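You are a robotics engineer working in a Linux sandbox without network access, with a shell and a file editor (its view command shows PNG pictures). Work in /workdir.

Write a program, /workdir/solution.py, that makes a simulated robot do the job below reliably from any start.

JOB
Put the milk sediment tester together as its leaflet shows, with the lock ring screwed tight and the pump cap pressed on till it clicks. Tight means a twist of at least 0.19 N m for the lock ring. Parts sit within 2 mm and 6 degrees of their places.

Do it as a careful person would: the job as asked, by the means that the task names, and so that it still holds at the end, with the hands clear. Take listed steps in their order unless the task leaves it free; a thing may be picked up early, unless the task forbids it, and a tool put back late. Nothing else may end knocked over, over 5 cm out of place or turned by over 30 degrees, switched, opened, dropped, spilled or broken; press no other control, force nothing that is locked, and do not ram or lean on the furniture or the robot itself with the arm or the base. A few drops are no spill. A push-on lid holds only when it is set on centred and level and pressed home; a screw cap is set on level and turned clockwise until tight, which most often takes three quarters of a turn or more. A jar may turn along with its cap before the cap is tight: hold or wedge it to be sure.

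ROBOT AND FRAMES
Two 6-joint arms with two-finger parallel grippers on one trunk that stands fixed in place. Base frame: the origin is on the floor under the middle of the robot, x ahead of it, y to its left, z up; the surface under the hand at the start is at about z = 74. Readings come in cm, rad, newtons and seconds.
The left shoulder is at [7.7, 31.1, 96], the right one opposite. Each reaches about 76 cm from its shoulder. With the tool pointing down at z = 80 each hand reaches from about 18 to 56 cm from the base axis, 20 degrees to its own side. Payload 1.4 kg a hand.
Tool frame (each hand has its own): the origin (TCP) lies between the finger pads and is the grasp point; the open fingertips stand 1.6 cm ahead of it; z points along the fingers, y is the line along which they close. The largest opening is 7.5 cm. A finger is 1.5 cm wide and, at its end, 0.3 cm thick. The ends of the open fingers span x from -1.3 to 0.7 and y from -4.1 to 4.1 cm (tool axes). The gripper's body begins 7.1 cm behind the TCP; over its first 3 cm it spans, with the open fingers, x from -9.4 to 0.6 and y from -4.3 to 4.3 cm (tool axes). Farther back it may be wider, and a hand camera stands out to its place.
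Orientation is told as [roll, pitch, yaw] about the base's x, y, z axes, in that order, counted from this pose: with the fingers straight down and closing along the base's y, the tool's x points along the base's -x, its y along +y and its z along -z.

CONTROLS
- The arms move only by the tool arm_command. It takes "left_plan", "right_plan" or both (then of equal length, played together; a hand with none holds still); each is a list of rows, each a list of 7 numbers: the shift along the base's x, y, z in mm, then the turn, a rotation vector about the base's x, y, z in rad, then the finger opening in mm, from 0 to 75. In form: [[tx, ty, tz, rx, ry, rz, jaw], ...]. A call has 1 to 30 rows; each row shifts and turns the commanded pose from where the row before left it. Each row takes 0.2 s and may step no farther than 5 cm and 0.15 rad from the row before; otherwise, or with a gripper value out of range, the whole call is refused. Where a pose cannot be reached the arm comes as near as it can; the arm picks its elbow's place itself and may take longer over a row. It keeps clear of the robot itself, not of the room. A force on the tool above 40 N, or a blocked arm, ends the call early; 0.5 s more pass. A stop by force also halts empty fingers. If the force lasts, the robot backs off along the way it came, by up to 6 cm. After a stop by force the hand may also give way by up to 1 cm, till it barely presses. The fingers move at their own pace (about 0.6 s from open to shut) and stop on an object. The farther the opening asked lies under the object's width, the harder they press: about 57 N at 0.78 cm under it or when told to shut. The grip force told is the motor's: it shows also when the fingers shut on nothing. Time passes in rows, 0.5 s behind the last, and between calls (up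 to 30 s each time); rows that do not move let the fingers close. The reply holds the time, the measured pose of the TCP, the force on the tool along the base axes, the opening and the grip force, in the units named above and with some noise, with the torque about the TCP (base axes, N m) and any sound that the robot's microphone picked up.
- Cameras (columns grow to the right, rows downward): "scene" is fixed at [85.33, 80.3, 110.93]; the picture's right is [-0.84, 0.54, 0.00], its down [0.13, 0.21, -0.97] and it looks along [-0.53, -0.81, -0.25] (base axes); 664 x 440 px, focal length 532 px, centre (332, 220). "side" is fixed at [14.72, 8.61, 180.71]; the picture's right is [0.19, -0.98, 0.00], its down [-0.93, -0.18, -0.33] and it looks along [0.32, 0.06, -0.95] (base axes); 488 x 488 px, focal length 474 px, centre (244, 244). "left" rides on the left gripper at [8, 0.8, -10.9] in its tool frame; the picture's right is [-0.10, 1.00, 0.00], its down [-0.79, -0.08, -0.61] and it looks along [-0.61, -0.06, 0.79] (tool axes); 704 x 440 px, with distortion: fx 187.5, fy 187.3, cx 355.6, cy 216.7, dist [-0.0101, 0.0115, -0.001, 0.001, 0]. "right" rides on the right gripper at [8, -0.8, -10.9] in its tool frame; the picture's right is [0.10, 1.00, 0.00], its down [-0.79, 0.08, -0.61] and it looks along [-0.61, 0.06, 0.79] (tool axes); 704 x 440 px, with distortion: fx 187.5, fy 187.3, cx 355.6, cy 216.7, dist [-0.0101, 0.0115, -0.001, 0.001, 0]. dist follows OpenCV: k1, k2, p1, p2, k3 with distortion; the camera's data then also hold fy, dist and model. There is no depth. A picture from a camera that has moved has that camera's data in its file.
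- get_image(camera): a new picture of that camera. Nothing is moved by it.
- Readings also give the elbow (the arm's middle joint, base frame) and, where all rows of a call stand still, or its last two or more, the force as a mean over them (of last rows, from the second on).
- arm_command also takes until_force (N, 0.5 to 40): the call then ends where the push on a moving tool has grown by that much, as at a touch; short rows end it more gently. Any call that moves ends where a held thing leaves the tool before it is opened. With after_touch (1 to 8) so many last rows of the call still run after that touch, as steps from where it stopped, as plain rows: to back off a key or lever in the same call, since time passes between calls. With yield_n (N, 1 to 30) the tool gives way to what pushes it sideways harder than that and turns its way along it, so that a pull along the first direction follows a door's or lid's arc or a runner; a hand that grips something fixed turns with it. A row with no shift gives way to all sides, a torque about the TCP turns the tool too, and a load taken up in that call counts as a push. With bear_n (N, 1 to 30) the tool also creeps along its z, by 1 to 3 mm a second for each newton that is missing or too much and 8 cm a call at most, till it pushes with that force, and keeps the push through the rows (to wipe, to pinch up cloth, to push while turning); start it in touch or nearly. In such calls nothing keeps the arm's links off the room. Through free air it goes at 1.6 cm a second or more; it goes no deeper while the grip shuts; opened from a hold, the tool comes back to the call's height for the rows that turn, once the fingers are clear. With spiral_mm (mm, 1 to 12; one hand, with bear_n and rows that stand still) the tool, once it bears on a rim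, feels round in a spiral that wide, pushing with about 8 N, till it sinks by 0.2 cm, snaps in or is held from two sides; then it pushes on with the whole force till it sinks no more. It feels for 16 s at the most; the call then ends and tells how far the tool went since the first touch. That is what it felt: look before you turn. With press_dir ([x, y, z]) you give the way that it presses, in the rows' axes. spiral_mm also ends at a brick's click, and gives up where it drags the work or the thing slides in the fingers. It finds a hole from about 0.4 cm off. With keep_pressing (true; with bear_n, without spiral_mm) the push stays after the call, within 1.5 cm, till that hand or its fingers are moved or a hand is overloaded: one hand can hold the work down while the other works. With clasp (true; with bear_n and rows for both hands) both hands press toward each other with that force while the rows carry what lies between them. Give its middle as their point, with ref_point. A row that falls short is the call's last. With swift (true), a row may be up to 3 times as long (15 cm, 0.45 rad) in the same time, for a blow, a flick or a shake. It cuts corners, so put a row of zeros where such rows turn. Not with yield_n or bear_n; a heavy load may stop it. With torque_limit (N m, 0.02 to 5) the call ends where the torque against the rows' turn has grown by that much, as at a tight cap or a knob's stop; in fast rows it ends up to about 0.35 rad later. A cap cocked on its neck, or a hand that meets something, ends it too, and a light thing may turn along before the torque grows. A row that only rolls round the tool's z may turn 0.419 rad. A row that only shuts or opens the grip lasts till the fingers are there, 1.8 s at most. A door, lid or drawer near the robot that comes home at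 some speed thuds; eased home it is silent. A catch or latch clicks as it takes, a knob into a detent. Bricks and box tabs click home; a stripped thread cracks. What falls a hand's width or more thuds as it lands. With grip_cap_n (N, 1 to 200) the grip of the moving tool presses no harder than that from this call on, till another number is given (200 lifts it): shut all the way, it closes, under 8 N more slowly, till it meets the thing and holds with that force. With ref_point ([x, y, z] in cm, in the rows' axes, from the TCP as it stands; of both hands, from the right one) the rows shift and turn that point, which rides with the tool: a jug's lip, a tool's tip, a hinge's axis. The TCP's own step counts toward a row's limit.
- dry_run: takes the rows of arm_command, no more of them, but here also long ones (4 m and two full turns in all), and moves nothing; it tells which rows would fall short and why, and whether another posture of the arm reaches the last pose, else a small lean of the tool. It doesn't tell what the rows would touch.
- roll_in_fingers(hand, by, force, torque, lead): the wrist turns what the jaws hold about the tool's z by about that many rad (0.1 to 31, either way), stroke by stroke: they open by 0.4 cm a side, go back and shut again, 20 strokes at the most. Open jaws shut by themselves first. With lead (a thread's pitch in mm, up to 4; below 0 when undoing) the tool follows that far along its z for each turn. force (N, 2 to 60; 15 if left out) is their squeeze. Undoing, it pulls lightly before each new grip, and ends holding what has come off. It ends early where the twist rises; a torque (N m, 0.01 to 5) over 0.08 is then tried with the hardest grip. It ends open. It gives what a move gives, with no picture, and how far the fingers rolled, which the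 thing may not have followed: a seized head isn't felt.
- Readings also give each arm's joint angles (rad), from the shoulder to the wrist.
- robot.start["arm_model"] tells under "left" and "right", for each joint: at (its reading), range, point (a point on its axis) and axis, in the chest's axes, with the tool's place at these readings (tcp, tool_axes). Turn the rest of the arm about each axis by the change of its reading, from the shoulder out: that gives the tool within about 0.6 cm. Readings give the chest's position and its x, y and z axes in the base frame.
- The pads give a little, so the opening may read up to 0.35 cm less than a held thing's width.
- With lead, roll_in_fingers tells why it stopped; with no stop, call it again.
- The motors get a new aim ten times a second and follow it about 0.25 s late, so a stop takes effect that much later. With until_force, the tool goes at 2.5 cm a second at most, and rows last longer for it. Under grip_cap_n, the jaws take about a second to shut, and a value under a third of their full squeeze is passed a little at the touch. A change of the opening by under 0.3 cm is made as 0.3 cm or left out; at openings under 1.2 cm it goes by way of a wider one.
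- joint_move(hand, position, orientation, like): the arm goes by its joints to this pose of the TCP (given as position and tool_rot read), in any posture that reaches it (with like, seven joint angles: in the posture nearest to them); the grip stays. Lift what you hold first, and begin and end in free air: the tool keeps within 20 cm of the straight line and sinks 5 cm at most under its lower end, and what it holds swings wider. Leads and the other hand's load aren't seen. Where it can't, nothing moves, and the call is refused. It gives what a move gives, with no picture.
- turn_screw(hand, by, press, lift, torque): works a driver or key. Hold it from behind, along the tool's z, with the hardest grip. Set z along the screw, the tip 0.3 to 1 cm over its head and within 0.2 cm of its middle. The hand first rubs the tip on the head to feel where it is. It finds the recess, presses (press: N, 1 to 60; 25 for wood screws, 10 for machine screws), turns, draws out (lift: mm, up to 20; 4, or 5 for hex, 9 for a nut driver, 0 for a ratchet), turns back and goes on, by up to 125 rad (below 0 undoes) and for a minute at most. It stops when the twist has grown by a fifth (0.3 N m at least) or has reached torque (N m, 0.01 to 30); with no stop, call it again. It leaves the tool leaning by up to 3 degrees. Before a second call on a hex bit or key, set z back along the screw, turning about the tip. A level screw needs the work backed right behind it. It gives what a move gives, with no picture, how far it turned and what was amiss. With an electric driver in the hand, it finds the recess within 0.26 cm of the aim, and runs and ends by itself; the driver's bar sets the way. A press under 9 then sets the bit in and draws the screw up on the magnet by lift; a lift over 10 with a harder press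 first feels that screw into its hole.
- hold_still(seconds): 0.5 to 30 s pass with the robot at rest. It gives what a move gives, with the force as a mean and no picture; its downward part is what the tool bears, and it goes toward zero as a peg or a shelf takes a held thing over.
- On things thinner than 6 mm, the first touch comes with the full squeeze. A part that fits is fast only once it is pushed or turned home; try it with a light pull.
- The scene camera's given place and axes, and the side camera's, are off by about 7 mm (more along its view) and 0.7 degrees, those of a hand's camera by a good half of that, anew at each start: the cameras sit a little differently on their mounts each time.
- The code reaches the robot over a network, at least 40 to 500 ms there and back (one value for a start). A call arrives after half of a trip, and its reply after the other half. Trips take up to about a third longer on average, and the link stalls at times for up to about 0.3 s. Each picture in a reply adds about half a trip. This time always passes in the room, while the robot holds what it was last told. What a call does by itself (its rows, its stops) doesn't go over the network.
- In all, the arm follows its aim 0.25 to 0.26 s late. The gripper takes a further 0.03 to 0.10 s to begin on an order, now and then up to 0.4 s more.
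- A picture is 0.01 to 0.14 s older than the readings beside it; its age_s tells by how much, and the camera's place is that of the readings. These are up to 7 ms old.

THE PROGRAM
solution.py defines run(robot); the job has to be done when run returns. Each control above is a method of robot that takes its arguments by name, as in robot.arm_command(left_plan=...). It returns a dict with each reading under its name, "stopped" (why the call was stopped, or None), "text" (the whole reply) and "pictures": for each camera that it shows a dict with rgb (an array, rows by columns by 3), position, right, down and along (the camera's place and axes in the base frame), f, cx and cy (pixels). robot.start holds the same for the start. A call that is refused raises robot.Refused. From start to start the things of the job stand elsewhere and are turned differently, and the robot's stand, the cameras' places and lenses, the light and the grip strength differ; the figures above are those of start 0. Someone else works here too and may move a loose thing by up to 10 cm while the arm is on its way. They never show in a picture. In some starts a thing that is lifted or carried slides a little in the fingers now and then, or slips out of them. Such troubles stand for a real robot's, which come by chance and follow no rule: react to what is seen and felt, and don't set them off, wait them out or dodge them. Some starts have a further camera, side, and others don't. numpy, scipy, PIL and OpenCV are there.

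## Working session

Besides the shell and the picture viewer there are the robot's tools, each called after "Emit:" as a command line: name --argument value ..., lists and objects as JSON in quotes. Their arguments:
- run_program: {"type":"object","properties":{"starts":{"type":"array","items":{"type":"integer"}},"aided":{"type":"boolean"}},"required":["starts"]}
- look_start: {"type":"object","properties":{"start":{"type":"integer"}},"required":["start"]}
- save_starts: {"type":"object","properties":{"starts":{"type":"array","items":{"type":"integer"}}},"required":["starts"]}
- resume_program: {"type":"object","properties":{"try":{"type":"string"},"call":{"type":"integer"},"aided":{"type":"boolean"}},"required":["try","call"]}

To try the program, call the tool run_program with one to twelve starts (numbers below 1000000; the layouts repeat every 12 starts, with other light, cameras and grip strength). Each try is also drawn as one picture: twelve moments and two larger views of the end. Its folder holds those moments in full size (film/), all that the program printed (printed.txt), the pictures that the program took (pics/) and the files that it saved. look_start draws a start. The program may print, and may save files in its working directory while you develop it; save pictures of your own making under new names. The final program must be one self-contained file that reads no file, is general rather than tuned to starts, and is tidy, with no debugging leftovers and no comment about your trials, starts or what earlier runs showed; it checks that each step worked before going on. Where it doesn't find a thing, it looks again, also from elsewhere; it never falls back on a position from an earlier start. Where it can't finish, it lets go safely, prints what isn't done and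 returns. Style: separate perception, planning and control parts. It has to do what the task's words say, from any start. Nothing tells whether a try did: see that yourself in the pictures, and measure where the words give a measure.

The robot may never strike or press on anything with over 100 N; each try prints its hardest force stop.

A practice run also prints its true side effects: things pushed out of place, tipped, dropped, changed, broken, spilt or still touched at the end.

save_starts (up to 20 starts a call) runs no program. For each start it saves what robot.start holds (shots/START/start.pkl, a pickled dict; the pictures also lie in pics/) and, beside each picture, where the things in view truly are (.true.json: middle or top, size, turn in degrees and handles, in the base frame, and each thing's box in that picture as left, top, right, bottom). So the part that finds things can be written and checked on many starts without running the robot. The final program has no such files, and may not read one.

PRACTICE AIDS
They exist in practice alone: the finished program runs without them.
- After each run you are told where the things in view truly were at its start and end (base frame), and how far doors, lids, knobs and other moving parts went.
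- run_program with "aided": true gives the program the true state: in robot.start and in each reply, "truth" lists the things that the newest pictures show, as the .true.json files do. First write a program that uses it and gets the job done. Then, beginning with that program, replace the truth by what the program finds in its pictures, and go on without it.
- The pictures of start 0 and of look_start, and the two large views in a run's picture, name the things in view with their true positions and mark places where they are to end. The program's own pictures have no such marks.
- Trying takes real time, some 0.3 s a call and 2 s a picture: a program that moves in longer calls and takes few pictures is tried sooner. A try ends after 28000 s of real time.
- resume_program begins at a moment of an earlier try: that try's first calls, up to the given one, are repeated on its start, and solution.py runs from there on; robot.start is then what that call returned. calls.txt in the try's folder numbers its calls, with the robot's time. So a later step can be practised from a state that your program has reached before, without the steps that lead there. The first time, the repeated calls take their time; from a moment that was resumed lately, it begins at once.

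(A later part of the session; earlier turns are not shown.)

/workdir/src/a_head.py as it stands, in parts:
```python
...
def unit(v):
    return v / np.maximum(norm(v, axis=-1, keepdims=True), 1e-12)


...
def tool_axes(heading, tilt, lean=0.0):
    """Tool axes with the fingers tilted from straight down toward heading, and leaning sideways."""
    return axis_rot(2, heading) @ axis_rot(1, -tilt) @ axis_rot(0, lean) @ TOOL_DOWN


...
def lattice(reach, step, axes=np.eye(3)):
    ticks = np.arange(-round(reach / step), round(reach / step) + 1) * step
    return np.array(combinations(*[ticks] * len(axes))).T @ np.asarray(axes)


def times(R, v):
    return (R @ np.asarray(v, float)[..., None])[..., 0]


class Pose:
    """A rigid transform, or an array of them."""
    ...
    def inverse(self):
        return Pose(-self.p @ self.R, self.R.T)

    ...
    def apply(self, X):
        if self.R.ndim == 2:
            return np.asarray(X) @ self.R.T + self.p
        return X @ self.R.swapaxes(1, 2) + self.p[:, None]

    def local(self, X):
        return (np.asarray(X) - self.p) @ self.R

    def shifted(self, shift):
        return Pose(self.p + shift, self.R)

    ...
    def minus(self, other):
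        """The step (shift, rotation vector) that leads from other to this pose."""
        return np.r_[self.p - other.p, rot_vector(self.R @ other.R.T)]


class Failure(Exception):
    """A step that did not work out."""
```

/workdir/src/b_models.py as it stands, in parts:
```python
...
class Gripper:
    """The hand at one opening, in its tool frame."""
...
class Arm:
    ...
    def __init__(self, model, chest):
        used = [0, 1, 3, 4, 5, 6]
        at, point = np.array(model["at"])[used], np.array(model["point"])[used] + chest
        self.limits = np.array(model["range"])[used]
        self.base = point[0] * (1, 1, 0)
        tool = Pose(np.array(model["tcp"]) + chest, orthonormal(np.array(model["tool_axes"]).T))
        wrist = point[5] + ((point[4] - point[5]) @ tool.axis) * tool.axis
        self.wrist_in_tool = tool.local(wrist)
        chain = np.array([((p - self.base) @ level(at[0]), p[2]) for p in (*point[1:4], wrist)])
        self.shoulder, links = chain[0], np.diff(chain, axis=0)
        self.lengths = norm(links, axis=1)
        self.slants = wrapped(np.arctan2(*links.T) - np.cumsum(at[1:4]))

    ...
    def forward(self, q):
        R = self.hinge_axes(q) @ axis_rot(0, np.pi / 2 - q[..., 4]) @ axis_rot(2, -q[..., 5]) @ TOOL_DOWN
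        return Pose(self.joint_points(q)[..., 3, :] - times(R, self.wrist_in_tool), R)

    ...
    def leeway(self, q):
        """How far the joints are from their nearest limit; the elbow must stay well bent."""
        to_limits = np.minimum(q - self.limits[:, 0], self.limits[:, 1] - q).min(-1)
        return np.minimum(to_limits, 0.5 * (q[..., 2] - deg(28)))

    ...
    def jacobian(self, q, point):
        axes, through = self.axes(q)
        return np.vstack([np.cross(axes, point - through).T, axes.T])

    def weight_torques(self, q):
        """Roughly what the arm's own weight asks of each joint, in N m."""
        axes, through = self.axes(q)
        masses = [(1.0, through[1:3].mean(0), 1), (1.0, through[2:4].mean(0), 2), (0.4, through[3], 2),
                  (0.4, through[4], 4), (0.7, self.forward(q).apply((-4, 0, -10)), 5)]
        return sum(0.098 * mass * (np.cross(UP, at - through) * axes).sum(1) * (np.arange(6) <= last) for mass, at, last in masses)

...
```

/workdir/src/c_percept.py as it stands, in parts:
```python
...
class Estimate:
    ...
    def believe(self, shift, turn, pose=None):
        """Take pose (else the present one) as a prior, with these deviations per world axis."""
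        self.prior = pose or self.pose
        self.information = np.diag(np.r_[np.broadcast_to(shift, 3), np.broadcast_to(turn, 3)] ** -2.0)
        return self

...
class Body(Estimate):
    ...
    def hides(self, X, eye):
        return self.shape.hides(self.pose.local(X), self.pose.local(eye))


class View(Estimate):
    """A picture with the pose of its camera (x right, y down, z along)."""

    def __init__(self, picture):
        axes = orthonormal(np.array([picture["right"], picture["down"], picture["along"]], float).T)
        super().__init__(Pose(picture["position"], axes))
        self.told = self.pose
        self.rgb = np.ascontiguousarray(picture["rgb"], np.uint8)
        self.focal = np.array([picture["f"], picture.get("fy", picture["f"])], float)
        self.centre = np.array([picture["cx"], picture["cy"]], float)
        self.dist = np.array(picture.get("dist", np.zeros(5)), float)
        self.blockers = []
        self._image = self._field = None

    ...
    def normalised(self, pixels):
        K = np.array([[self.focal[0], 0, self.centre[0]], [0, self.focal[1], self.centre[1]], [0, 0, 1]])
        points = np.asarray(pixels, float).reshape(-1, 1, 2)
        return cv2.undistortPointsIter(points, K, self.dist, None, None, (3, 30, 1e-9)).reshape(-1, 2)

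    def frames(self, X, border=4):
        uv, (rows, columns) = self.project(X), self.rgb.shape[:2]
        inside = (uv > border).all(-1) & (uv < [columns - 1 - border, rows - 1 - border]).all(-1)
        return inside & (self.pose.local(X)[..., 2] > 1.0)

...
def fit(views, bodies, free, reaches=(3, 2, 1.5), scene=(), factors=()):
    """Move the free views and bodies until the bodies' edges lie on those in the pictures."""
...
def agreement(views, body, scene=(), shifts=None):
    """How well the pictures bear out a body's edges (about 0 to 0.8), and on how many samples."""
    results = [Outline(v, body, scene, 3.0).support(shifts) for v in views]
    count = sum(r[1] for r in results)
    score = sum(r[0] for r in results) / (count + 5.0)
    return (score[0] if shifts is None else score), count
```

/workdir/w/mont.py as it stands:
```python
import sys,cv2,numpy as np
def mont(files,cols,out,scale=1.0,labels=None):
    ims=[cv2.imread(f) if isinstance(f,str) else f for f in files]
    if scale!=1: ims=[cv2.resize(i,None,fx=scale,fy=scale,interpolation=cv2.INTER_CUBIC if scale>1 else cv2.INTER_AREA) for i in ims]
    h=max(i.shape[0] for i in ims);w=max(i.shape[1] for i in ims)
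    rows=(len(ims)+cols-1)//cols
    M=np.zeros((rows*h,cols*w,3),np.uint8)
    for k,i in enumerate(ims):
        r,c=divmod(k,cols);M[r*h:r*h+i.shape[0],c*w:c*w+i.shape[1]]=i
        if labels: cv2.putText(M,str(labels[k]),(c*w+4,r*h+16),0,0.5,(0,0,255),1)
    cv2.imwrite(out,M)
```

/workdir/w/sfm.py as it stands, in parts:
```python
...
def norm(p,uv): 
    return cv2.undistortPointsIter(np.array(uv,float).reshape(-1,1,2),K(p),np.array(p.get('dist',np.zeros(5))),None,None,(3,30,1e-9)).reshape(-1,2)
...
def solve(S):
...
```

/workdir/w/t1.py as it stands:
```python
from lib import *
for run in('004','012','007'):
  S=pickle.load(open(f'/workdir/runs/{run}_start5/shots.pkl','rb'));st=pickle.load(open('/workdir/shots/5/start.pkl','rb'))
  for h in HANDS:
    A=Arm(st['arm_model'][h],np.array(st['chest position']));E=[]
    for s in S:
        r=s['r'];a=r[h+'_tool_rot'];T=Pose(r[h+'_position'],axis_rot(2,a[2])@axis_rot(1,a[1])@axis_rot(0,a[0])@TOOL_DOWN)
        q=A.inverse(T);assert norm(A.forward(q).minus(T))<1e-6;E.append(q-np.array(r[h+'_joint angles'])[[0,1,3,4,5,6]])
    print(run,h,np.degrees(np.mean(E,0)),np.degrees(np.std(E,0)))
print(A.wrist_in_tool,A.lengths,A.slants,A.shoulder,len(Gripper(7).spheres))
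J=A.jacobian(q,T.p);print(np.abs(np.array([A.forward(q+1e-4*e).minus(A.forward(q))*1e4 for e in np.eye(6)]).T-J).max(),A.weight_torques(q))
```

```bash
cd /workdir/w; sed -i 's/assert norm(A.forward(q).minus(T))<1e-6;/e=norm(A.forward(q).minus(T));e>1e-6 and print(e,np.degrees(q),r[h+"_joint angles"]);/' t1.py; python t1.py | tail -20
```

```text
2.4288045756838432 [-18.77  69.29  12.2   78.4   90.16   0.13] [0.328, 0.805, 0.0, 1.018, 0.969, 1.569, 0.0]
2.2834359953729075 [-18.77  69.05  12.2   77.78  90.16   0.13] [0.328, 0.792, 0.0, 1.033, 0.949, 1.569, 0.0]
4.159939709045187 [-30.01  67.94  12.2   80.09  90.1   -0.2 ] [0.524, 0.881, 0.0, 0.81, 1.105, 1.569, 0.003]
0.7607606488412421 [-30.14  80.14  12.2   67.5   90.    -0.  ] [0.527, 0.918, 0.0, 1.175, 0.696, 1.571, 0.0]
3.9018223298230836 [-29.98  67.31  12.2   79.57  89.92   0.09] [0.524, 0.852, 0.0, 0.845, 1.079, 1.573, -0.002]
5.829778605466805 [-40.76  71.95  12.2   66.98  90.08  -0.07] [0.712, 1.101, 0.0, 0.503, 1.033, 1.571, 0.002]
4.053265146795317 [-40.94  77.44  12.2   60.57  89.87  -0.22] [0.714, 1.038, 0.0, 0.829, 0.754, 1.573, 0.003]
004 left [  4.02  16.53 -24.21   7.74  -0.91  25.28] [48.52  3.11  9.69  6.87  0.72 18.91]
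004 right [ 0.03 -0.01  0.03 -0.01  0.03  0.04] [0.04 0.06 0.1  0.08 0.05 0.06]
012 left [ 39.66  15.33 -19.79   4.43  -1.43  39.43] [0. 0. 0. 0. 0. 0.]
012 right [ 0.01 -0.    0.01 -0.    0.01  0.02] [0.03 0.05 0.08 0.1  0.06 0.06]
2.377693636632677 [-19.09  66.89  12.2   78.69  90.63  -2.39] [0.333, 0.761, 0.0, 1.019, 0.974, 1.56, 0.042]
2.1758207518070583 [-19.03  67.64  12.2   78.69  90.64  -2.46] [0.333, 0.763, 0.0, 1.042, 0.963, 1.56, 0.044]
3.727813986007706 [-31.37  64.12  12.2   79.91  82.61 -22.12] [0.548, 0.784, 0.0, 0.871, 1.072, 1.7, 0.386]
3.436227171858242 [-31.14  64.89  12.2   79.81  82.84 -21.92] [0.545, 0.784, 0.0, 0.901, 1.056, 1.696, 0.384]
007 left [-42.07  17.34 -25.07   7.74  16.35  13.98] [35.59  2.22  9.88  7.99 21.76 23.76]
007 right [ 0.02  0.02 -0.03  0.   -0.01  0.04] [0.03 0.13 0.23 0.14 0.06 0.06]
[ -4.4   -0.   -16.62] [26.4  25.22  7.41] [ 0.   -0.24 -0.  ] [ 2.   95.99] 92
0.0014706153189010251 [ 0.    4.07  5.35  0.41  0.02 -0.  ]
```

```bash
cd /workdir/w; sed -i 's/((p - self.base) @ level(at\[0\]), p\[2\])/((p - self.base) @ level(heading_of(wrist - self.base)), p[2])/' ../src/b_models.py; python t1.py | tail -8
```

```text
004 left [ 4.02  0.02  0.01  0.03 -0.91 25.28] [48.52  0.05  0.06  0.05  0.72 18.91]
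004 right [ 0.03 -0.01  0.03 -0.01  0.03  0.04] [0.04 0.06 0.1  0.08 0.05 0.06]
012 left [39.66 -0.06 -0.    0.03 -1.43 39.43] [0. 0. 0. 0. 0. 0.]
012 right [ 0.01 -0.    0.01 -0.    0.01  0.02] [0.03 0.05 0.08 0.1  0.06 0.06]
007 left [-42.07  -0.02   0.02   0.01  16.35  13.98] [35.59  0.06  0.08  0.06 21.76 23.76]
007 right [ 0.02  0.02 -0.03  0.   -0.01  0.04] [0.03 0.13 0.23 0.14 0.06 0.06]
[ -4.4   -0.   -16.62] [26.4  25.22  7.41] [ 0.   -0.24 -0.  ] [ 2.   95.99] 92
0.0014706152263705974 [ 0.    4.07  5.35  0.41  0.02 -0.  ]
```

```bash
cd /workdir; cat > src/d_calib.py <<'EOF'


# ======================================================================================
# Perception: landmarks, and the calibration of the arms by them
# ======================================================================================

class ArmErrors(Estimate):
    """How an arm truly stands, given its readings: joint offsets, sag, and an offset of the tool."""
    size = 17
    SPREAD = np.r_[[0.03] * 6, 0.002, 0.002, 0.01, 0.01, 0.01, [0.08] * 3, [0.005] * 3]
    PLAY = np.array([0.0016, 0.0008, 0.0008, 0.0012, 0.0015, 0.0015])  # what no calibration explains

    def __init__(self, arm, mount):
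        self.arm, self.mount = arm, mount
        self.values = self.prior = np.zeros(self.size)
        self.information = np.diag(self.SPREAD ** -2.0)
        self.last_joints = self.last_play = np.zeros(6)

    def error(self):
        return self.values - self.prior

    def step(self, delta):
        self.values = self.values + delta

    @property
    def tool_offset(self):
        return Pose(self.values[11:14], rot(self.values[14:]))

    def bend(self, q, with_play=True):
        nearness = np.exp(-0.5 * (norm(q - self.last_joints) / 0.3) ** 2) if with_play else 0
        return self.values[:6] + np.r_[0, self.values[6:11]] * self.arm.weight_torques(q) + nearness * self.last_play

    def tool(self, q, with_play=True):
        """The true pose of the tool at these joint readings."""
        return self.arm.forward(q + self.bend(q, with_play)) @ self.tool_offset

    def readings_for(self, pose):
        q = self.arm.inverse(pose @ self.tool_offset.inverse)
        return q - self.bend(q - self.bend(q))

    def keep(self):
        """Make the present estimate the prior of the next."""
        self.prior, self.information = self.values, np.linalg.inv(self.covariance)

    def note_play(self, view):
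        """Remember by how much a picture found the hand off its calibrated pose."""
        tool = view.pose @ self.mount.inverse
        J = self.arm.jacobian(view.joints, tool.p) * np.repeat([1, 15], 3)[:, None]
        miss = tool.minus(self.tool(view.joints, False)) * np.repeat([1, 15], 3)
        self.last_joints, self.last_play = view.joints, np.linalg.solve(J.T @ J + 4 * np.eye(6), J.T @ miss)


class HandView(View):
    """A picture from a hand's camera, posed by the arm's readings. It ties the camera to the arm."""

    def __init__(self, picture, errors, joints, gripper, others):
        super().__init__(picture)
        self.errors, self.joints, self.gripper, self.others = errors, joints, gripper, others
        self.pose = errors.tool(joints) @ errors.mount
        self.firmness = 1.0  # less where a load may bend the arm

    @property
    def tool(self):
        return self.pose @ self.errors.mount.inverse

    @property
    def blockers(self):
        return [Body(self.gripper, self.tool), *self.others]

    def linearise(self):
        errors, q = self.errors, self.joints
        tool = errors.tool(q, False)
        camera = tool @ errors.mount
        Jq = errors.arm.jacobian(q, camera.p)
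        Jt = np.block([[tool.R, np.cross(tool.R.T, camera.p - tool.p).T], [np.zeros((3, 3)), tool.R]])
        J = np.c_[np.eye(6), -Jq, -(Jq * errors.arm.weight_torques(q))[:, 1:], -Jt]
        W = np.linalg.inv((Jq * errors.PLAY ** 2) @ Jq.T + np.diag(np.repeat([0.025, 0.0006], 3) ** 2))
        miss = self.pose.minus(camera)
        W = self.firmness * W / np.sqrt(1 + miss @ W @ miss / 40)
        return [self, errors], J.T @ W @ J, J.T @ W @ miss


def camera_mount(picture, tool, opening):
    """The camera's pose in the tool frame, from where its picture shows the fingers."""
    view, fingers = View(picture), Body(Gripper(opening), Pose())
    view.pose = tool.inverse @ view.pose
    view.believe(0.4, 0.005)
    shifts = lattice(1.2, 0.15)
    view.pose = view.pose.shifted(-shifts[np.argmax(agreement([view], fingers, shifts=shifts)[0] - 0.02 * (shifts ** 2).sum(1))])
    fit([view], [fingers], [view], (3, 2, 1.5))
    return view.pose


def features(view):
    """Rays and descriptors of the picture's distinctive spots, leaving out those on the hands."""
    sift = cv2.SIFT_create(1800, contrastThreshold=0.012)
    keys, descriptors = sift.detectAndCompute(cv2.cvtColor(view.rgb, cv2.COLOR_RGB2GRAY), None)
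    if not keys:
        return np.zeros((0, 2)), np.zeros((0, 128), np.float32)
    rays = view.normalised(np.array([k.pt for k in keys]) - 0.25)
    ends = view.pose.apply(60 * np.c_[rays, np.ones(len(rays))])
    free = ~np.any([b.shape.hides(b.pose.local(ends), b.pose.local(view.pose.p), 0.6) for b in view.blockers], 0)
    return rays[free], np.sqrt(descriptors / descriptors.sum(1, keepdims=True))[free]


def reprojection(X, eyes, axes, rays, focal):
    """Misses in pixels, their derivatives by the points and by the cameras, and the points' depths."""
    arm = X - eyes
    P = (arm[:, None] @ axes)[:, 0]
    z = P[:, 2:].clip(min=1)
    by_local = np.concatenate([np.broadcast_to(np.eye(2), (len(P), 2, 2)), -(P[:, :2] / z)[..., None]], 2) * (focal / z)[..., None]
    by_point = by_local @ np.swapaxes(axes, -1, -2)
    return focal * (P[:, :2] / z - rays), by_point, np.concatenate([-by_point, np.cross(by_point, arm[:, None])], 2), P[:, 2]


class Landmarks:
    """Spots of the room that several views show."""
    NOISE = 0.4  # pixels

    def __init__(self):
        self.views, self.features, self.pairs = [], [], []

    def add(self, view):
        rays, descriptors = features(view)
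        first = 0
        for other_rays, other in self.features:
            if min(len(rays), len(other)) > 20:
                alike = descriptors @ other.T
                best, (second, top) = alike.argmax(1), np.partition(alike, -2, axis=1)[:, -2:].T
                own = np.flatnonzero((1 - top < 0.56 * (1 - second)) & (alike.argmax(0)[best] == np.arange(len(best))))
                if len(own) >= 20:
                    _, good = cv2.findEssentialMat(rays[own], other_rays[best[own]], np.eye(3), cv2.USAC_MAGSAC, 0.999, 1 / view.focal[0])
                    if good is not None and good.sum() >= 18:
                        own = own[good.ravel() > 0]
                        self.pairs.append(np.c_[own + sum(len(f[0]) for f in self.features), best[own] + first])
            first += len(other)
        self.views.append(view)
        self.features.append((rays, descriptors))

    def cameras(self):
        return np.array([v.pose.p for v in self.views])[self.view_of], np.array([v.pose.R for v in self.views])[self.view_of]

    def summed(self, values):
        total = np.zeros((self.point_of.max() + 1, *values.shape[1:]))
        np.add.at(total, self.point_of, values)
        return total

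    def keep(self, sightings):
        """Keep these sightings, of the points that still have three."""
        sightings = sightings & (self.summed(sightings)[self.point_of] >= 3)
        if sightings.sum() < 100:
            raise Failure("the pictures have too little in common")
        kept, self.point_of = np.unique(self.point_of[sightings], return_inverse=True)
        self.view_of, self.spot = self.view_of[sightings], self.spot[sightings]
        self.points = self.points[kept]

    def residuals(self):
        return reprojection(self.points[self.point_of], *self.cameras(), self.rays[self.spot], self.views[0].focal[0])

    def triangulate(self, tolerance):
        """Place the points anew, and drop sightings that miss by more than tolerance pixels."""
        self.rays = np.vstack([f[0] for f in self.features])
        a, b = np.vstack(self.pairs).T
        count, self.point_of = connected_components(coo_matrix((np.ones(len(a)), (a, b)), (len(self.rays),) * 2), False)
        self.view_of = np.concatenate([np.full(len(f[0]), k) for k, f in enumerate(self.features)])
        self.spot, self.points, self.scale = np.arange(len(self.rays)), np.zeros((count, 3)), tolerance / 3
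        _, pair, repeats = np.unique(self.point_of * len(self.views) + self.view_of, return_inverse=True, return_counts=True)
        self.keep(repeats[pair] == 1)
        eyes, axes = self.cameras()
        d = unit(times(axes, np.c_[self.rays[self.spot], np.ones(len(eyes))]))
        across = np.eye(3) - d[:, :, None] * d[:, None]
        self.points = times(np.linalg.inv(self.summed(across) + 1e-9 * np.eye(3)), self.summed(times(across, eyes)))
        for _ in range(3):
            self.refine_points()
        miss, _, _, depth = self.residuals()
        self.keep((norm(miss, axis=1) < tolerance) & (depth > 5) & (depth < 400))

    def weighted(self):
        miss, by_point, by_camera, _ = self.residuals()
        w = 1 / np.sqrt(1 + (miss ** 2).sum(1) / self.scale ** 2)[:, None] / self.NOISE
        return miss * w, by_point * w[..., None], by_camera * w[..., None]

    def refine_points(self):
        miss, A, _ = self.weighted()
        self.covariances = np.linalg.inv(self.summed(A.swapaxes(1, 2) @ A) + 1e-3 * np.eye(3))
        self.points = self.points - times(self.covariances, self.summed(times(A.swapaxes(1, 2), miss)))

    def linearise(self):
        for _ in range(2):
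            self.refine_points()
        miss, A, B = self.weighted()
        n, Bt = len(self.views), B.swapaxes(1, 2)
        root = np.linalg.cholesky(self.covariances)
        coupling, H, g = np.zeros((len(self.points), n, 6, 3)), np.zeros((n, n, 6, 6)), np.zeros((n, 6))
        coupling[self.point_of, self.view_of] = Bt @ A @ root[self.point_of]
        coupling = coupling.transpose(1, 2, 0, 3).reshape(6 * n, -1)
        np.add.at(H, (self.view_of, self.view_of), Bt @ B)
        np.add.at(g, self.view_of, times(Bt, miss))
        pull = times(root.swapaxes(1, 2), self.summed(times(A.swapaxes(1, 2), miss))).ravel()
        return self.views, H.transpose(0, 2, 1, 3).reshape(6 * n, -1) - coupling @ coupling.T, g.ravel() - coupling @ pull

    def finish(self):
        """Fix the points for finding later views by them."""
        self.refine_points()
        self.descriptors = unit(self.summed(np.vstack([f[1] for f in self.features])[self.spot])).astype(np.float32)


class Sightings:
    """The landmarks that a further view shows."""

    def __init__(self, view, landmarks, reach=16):
        rays, descriptors = features(view)
        near = np.flatnonzero(view.frames(landmarks.points))
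        own = best = np.zeros(0, int)
        if len(near) and len(rays):
            P = view.pose.local(landmarks.points[near])
            apart = norm(rays[:, None].astype(np.float32) - (P[:, :2] / P[:, 2:]).astype(np.float32), axis=2) * view.focal[0]
            alike = (descriptors @ landmarks.descriptors[near].T) * (apart < reach)
            best = alike.argmax(1)
            own = np.flatnonzero((alike.max(1) > 0.88) & (alike.argmax(0)[best] == np.arange(len(best))))
        self.view, self.rays, self.scale = view, rays[own], reach / 3
        self.points, self.covariances = landmarks.points[near[best[own]]], landmarks.covariances[near[best[own]]]

    def linearise(self):
        miss, A, B, _ = reprojection(self.points, self.view.pose.p, self.view.pose.R, self.rays, self.view.focal[0])
        W = np.linalg.inv(2 * A @ self.covariances @ A.swapaxes(1, 2) + 0.7 ** 2 * np.eye(2))
        W = W / (1 + (miss * times(W, miss)).sum(1) * (0.7 / self.scale) ** 2)[:, None, None] ** 2
        BtW = B.swapaxes(1, 2) @ W
        return [self.view], (BtW @ B).sum(0), times(BtW, miss).sum(0)
EOF
python - <<'EOF'
s=open('/workdir/src/c_percept.py').read()
s=s.replace('''    """A picture with the pose of its camera (x right, y down, z along)."""
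''','''    """A picture with the pose of its camera (x right, y down, z along)."""
    blockers = ()
''').replace("        self.told = self.pose\n","").replace("        self.blockers = []\n","")
open('/workdir/src/c_percept.py','w').write(s)
EOF
cat > src/g_control.py <<'EOF'


# ======================================================================================
# Control: the robot's hands
# ======================================================================================

class Link:
    """The line to the robot. It keeps the latest readings and what has been heard."""

    def __init__(self, robot):
        self.robot, self.readings, self.sounds = robot, robot.start, []

    def call(self, name, **arguments):
        try:
            reply = getattr(self.robot, name)(**arguments)
        except self.robot.Refused as refusal:
            raise Failure(f"the robot refused {name}: {refusal}") from None
        self.sounds += [line for line in reply["text"].splitlines() if line.startswith("heard")]
        if "left_position" in reply:
            self.readings = reply
        return reply

    def rest(self, seconds=0.5):
        self.call("hold_still", seconds=seconds)

    def tool(self, name):
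        roll, pitch, yaw = self.readings[name + "_tool_rot"]
        return Pose(self.readings[name + "_position"], tool_axes(yaw, -pitch, roll))


class Hand:
    """One arm with its gripper and camera. Poses are true ones; joints are as the robot reads them."""
    DEAD_BAND = deg([0.14, 0.22, 0.12, 0.14, 0.13, 0.12])  # how far a joint trails its command, to either side

    def __init__(self, link, name):
        start = link.readings
        self.link, self.name, self.side = link, name, 1 if name == "left" else -1
        self.arm = Arm(start["arm_model"][name], np.array(start["chest position"]))
        self.errors = ArmErrors(self.arm, camera_mount(start["pictures"][name], link.tool(name), self.opening))
        self.jaw, self.trail = 7.5, np.zeros(6)
        self.other = None

    def reading(self, what):
        return np.array(self.link.readings[f"{self.name}_{what}"], float)

    @property
    def opening(self):
        return float(self.reading("opening"))

    @property
    def joints(self):
        return self.arm.inverse(self.link.tool(self.name))

    @property
    def pose(self):
        return self.errors.tool(self.joints)

    def view(self):
        picture = self.link.call("get_image", camera=self.name)["pictures"][self.name]
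        return HandView(picture, self.errors, self.joints, Gripper(self.opening), [Body(Gripper(self.other.opening), self.other.pose)])

    def send(self, path, pause=0, **options):
        """Shift the command along a path of joint angles. Gives the reason of a stop, if there is one."""
        poses = self.arm.forward(np.array(path))
        rows = [poses[k + 1].minus(poses[k]) * np.repeat([10, 1], 3) for k in range(len(path) - 1)] + [np.zeros(6)] * pause
        for first in range(0, len(rows), 30):
            plan = [[*row.tolist(), 10 * self.jaw] for row in rows[first:first + 30]]
            stopped = self.link.call("arm_command", **{self.name + "_plan": plan}, **options)["stopped"]
            if stopped:
                self.trail = np.zeros(6)
                return stopped

    def follow(self, waypoints, speed=2.5, **options):
        """Pass through joint angles at speed cm a row at most, making up for the joints' dead bands."""
        path = [self.joints]
        for goal in waypoints:
            path += list(paced(self.arm, path[-1], goal, speed))
        trails = [self.trail]
        for step in np.diff(path, axis=0):
            trails.append((trails[-1] + 6 * step).clip(-self.DEAD_BAND, self.DEAD_BAND))
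        self.trail = trails[-1]
        return self.send(np.array(path) + trails, **options)

    def set_jaw(self, opening, **options):
        self.jaw = float(np.clip(opening, 0, 7.5))
        return self.send([self.joints], pause=2, **options)


def paced(arm, start, goal, speed):
    """Joint angles for the rows of a move that starts and ends gently."""
    probe = arm.forward(np.linspace(start, goal, 9))
    steps = np.array([probe[k + 1].minus(probe[k]) for k in range(8)])
    rows = 8 * max(norm(steps[:, :3], axis=1).max() / speed, norm(steps[:, 3:], axis=1).max() / min(0.12, 0.06 * speed))
    n = int(np.ceil(rows)) + (2 if rows > 2 else 0) or 1
    pace = np.minimum(np.minimum(np.arange(n) + 1, n - np.arange(n)), 3)
    return start + np.outer(np.cumsum(pace) / pace.sum(), goal - start)
EOF
cat > solution.py <<'EOF'
import sys; sys.path.insert(0,'/workdir/w')
from lib import *
def run(robot):
    link=Link(robot);H={n:Hand(link,n) for n in HANDS};H['left'].other,H['right'].other=H['right'],H['left']
    V=[];T={}
    def go(h,x,y,z,a,t,l):
        s=-h.side;q=h.arm.inverse(Pose((x,s*y,z),tool_axes(deg(s*a),deg(t),deg(s*l))))
        if h.arm.leeway(q)<.06: print('leeway',x,y,z,np.degrees(q))
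        r=h.follow([q]);e=norm(h.pose.minus(h.arm.forward(q))[:3])
        if r or e>1.2: print(r,e)
    for h in H.values(): go(h,29,-33,99,0,12,0)
    for h in H.values():
        for p in [(31,-29,96,-15,10,0),(37,-27,92,20,28,15),(36,-15,92,-25,15,-10),(33,-6,94,10,16,0),(37,-9,93,55,30,-15),(30,-18,99,20,35,10)]:
            go(h,*p);link.rest();g=robot.get_image(camera=h.name);V.append((h.name,g['pictures'][h.name],dict(link.readings)));T.update({t['name']:t for t in g['truth']})
        go(h,29,-33,99,0,12,0)
    pickle.dump((robot.start,V,T),open('r1.pkl','wb'))
EOF
cd w; python - <<'EOF'
from lib import *
st=pickle.load(open('/workdir/shots/5/start.pkl','rb'));A=Arm(st['arm_model']['right'],np.array(st['chest position']))
for x,y,z,a,t,l in [(29,-33,99,0,12,0),(31,-29,96,-15,10,0),(37,-27,92,20,28,15),(36,-15,92,-25,15,-10),(33,-6,94,10,16,0),(37,-9,93,55,30,-15),(30,-18,99,20,35,10)]:
    q=A.inverse(Pose((x,y,z),tool_axes(deg(a),deg(t),deg(l))));print(np.degrees(q),np.degrees(A.leeway(q)))
EOF
```

```text
[ -7.13 -10.22 110.7   67.61  88.52  -6.97] 20.39049489783803
[  1.4   -4.33 112.38  62.35  92.81  16.16] 25.646397290850654
[ -4.48   0.96 119.35  39.99  64.95 -23.82] 45.67273839066475
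[ 29.45  19.88  94.07  65.63 107.96  55.7 ] 22.369089032233465
[41.95 15.47 95.24 55.62 98.39 30.95] 32.38272342098438
[ 38.64   3.99 115.87  27.47  96.45 -14.21] 43.93489259826744
[ 20.54 -23.66 125.58  43.    80.31   0.45] 44.99618902575614
```

```bash
cd /workdir; ls; ls src w runs; wc -l src/*.py; cat solution.py
```

```text
pics
runs
shots
solution.py
src
start0
w
runs:
002_start5
003_start5
004_start5
005_start5
006_start5
007_start5
008_start5
009_start5
010_start5
011_start5
012_start5
013_start5
014_start5
015_start5
016_start5
017_start5
018_start5
019_start3
019_start5

src:
a_head.py
b_models.py
c_percept.py
d_calib.py
g_control.py

w:
__pycache__
a.png
b.png
dev.py
fing.py
fitk.py
geo1.py
geo2.py
kba.py
kin.py
lib.py
mech.py
mont.py
ortho.py
plot.py
reg.py
right.png
scene.png
sfm.py
side.png
t1.py
  142 src/a_head.py
  333 src/b_models.py
  220 src/c_percept.py
  229 src/d_calib.py
   96 src/g_control.py
 1020 total
import sys; sys.path.insert(0,'/workdir/w')
from lib import *
def run(robot):
    link=Link(robot);H={n:Hand(link,n) for n in HANDS};H['left'].other,H['right'].other=H['right'],H['left']
    V=[];T={}
    def go(h,x,y,z,a,t,l):
        s=-h.side;q=h.arm.inverse(Pose((x,s*y,z),tool_axes(deg(s*a),deg(t),deg(s*l))))
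        if h.arm.leeway(q)<.06: print('leeway',x,y,z,np.degrees(q))
        r=h.follow([q]);e=norm(h.pose.minus(h.arm.forward(q))[:3])
        if r or e>1.2: print(r,e)
    for h in H.values(): go(h,29,-33,99,0,12,0)
    for h in H.values():
        for p in [(31,-29,96,-15,10,0),(37,-27,92,20,28,15),(36,-15,92,-25,15,-10),(33,-6,94,10,16,0),(37,-9,93,55,30,-15),(30,-18,99,20,35,10)]:
            go(h,*p);link.rest();g=robot.get_image(camera=h.name);V.append((h.name,g['pictures'][h.name],dict(link.readings)));T.update({t['name']:t for t in g['truth']})
        go(h,29,-33,99,0,12,0)
    pickle.dump((robot.start,V,T),open('r1.pkl','wb'))
```

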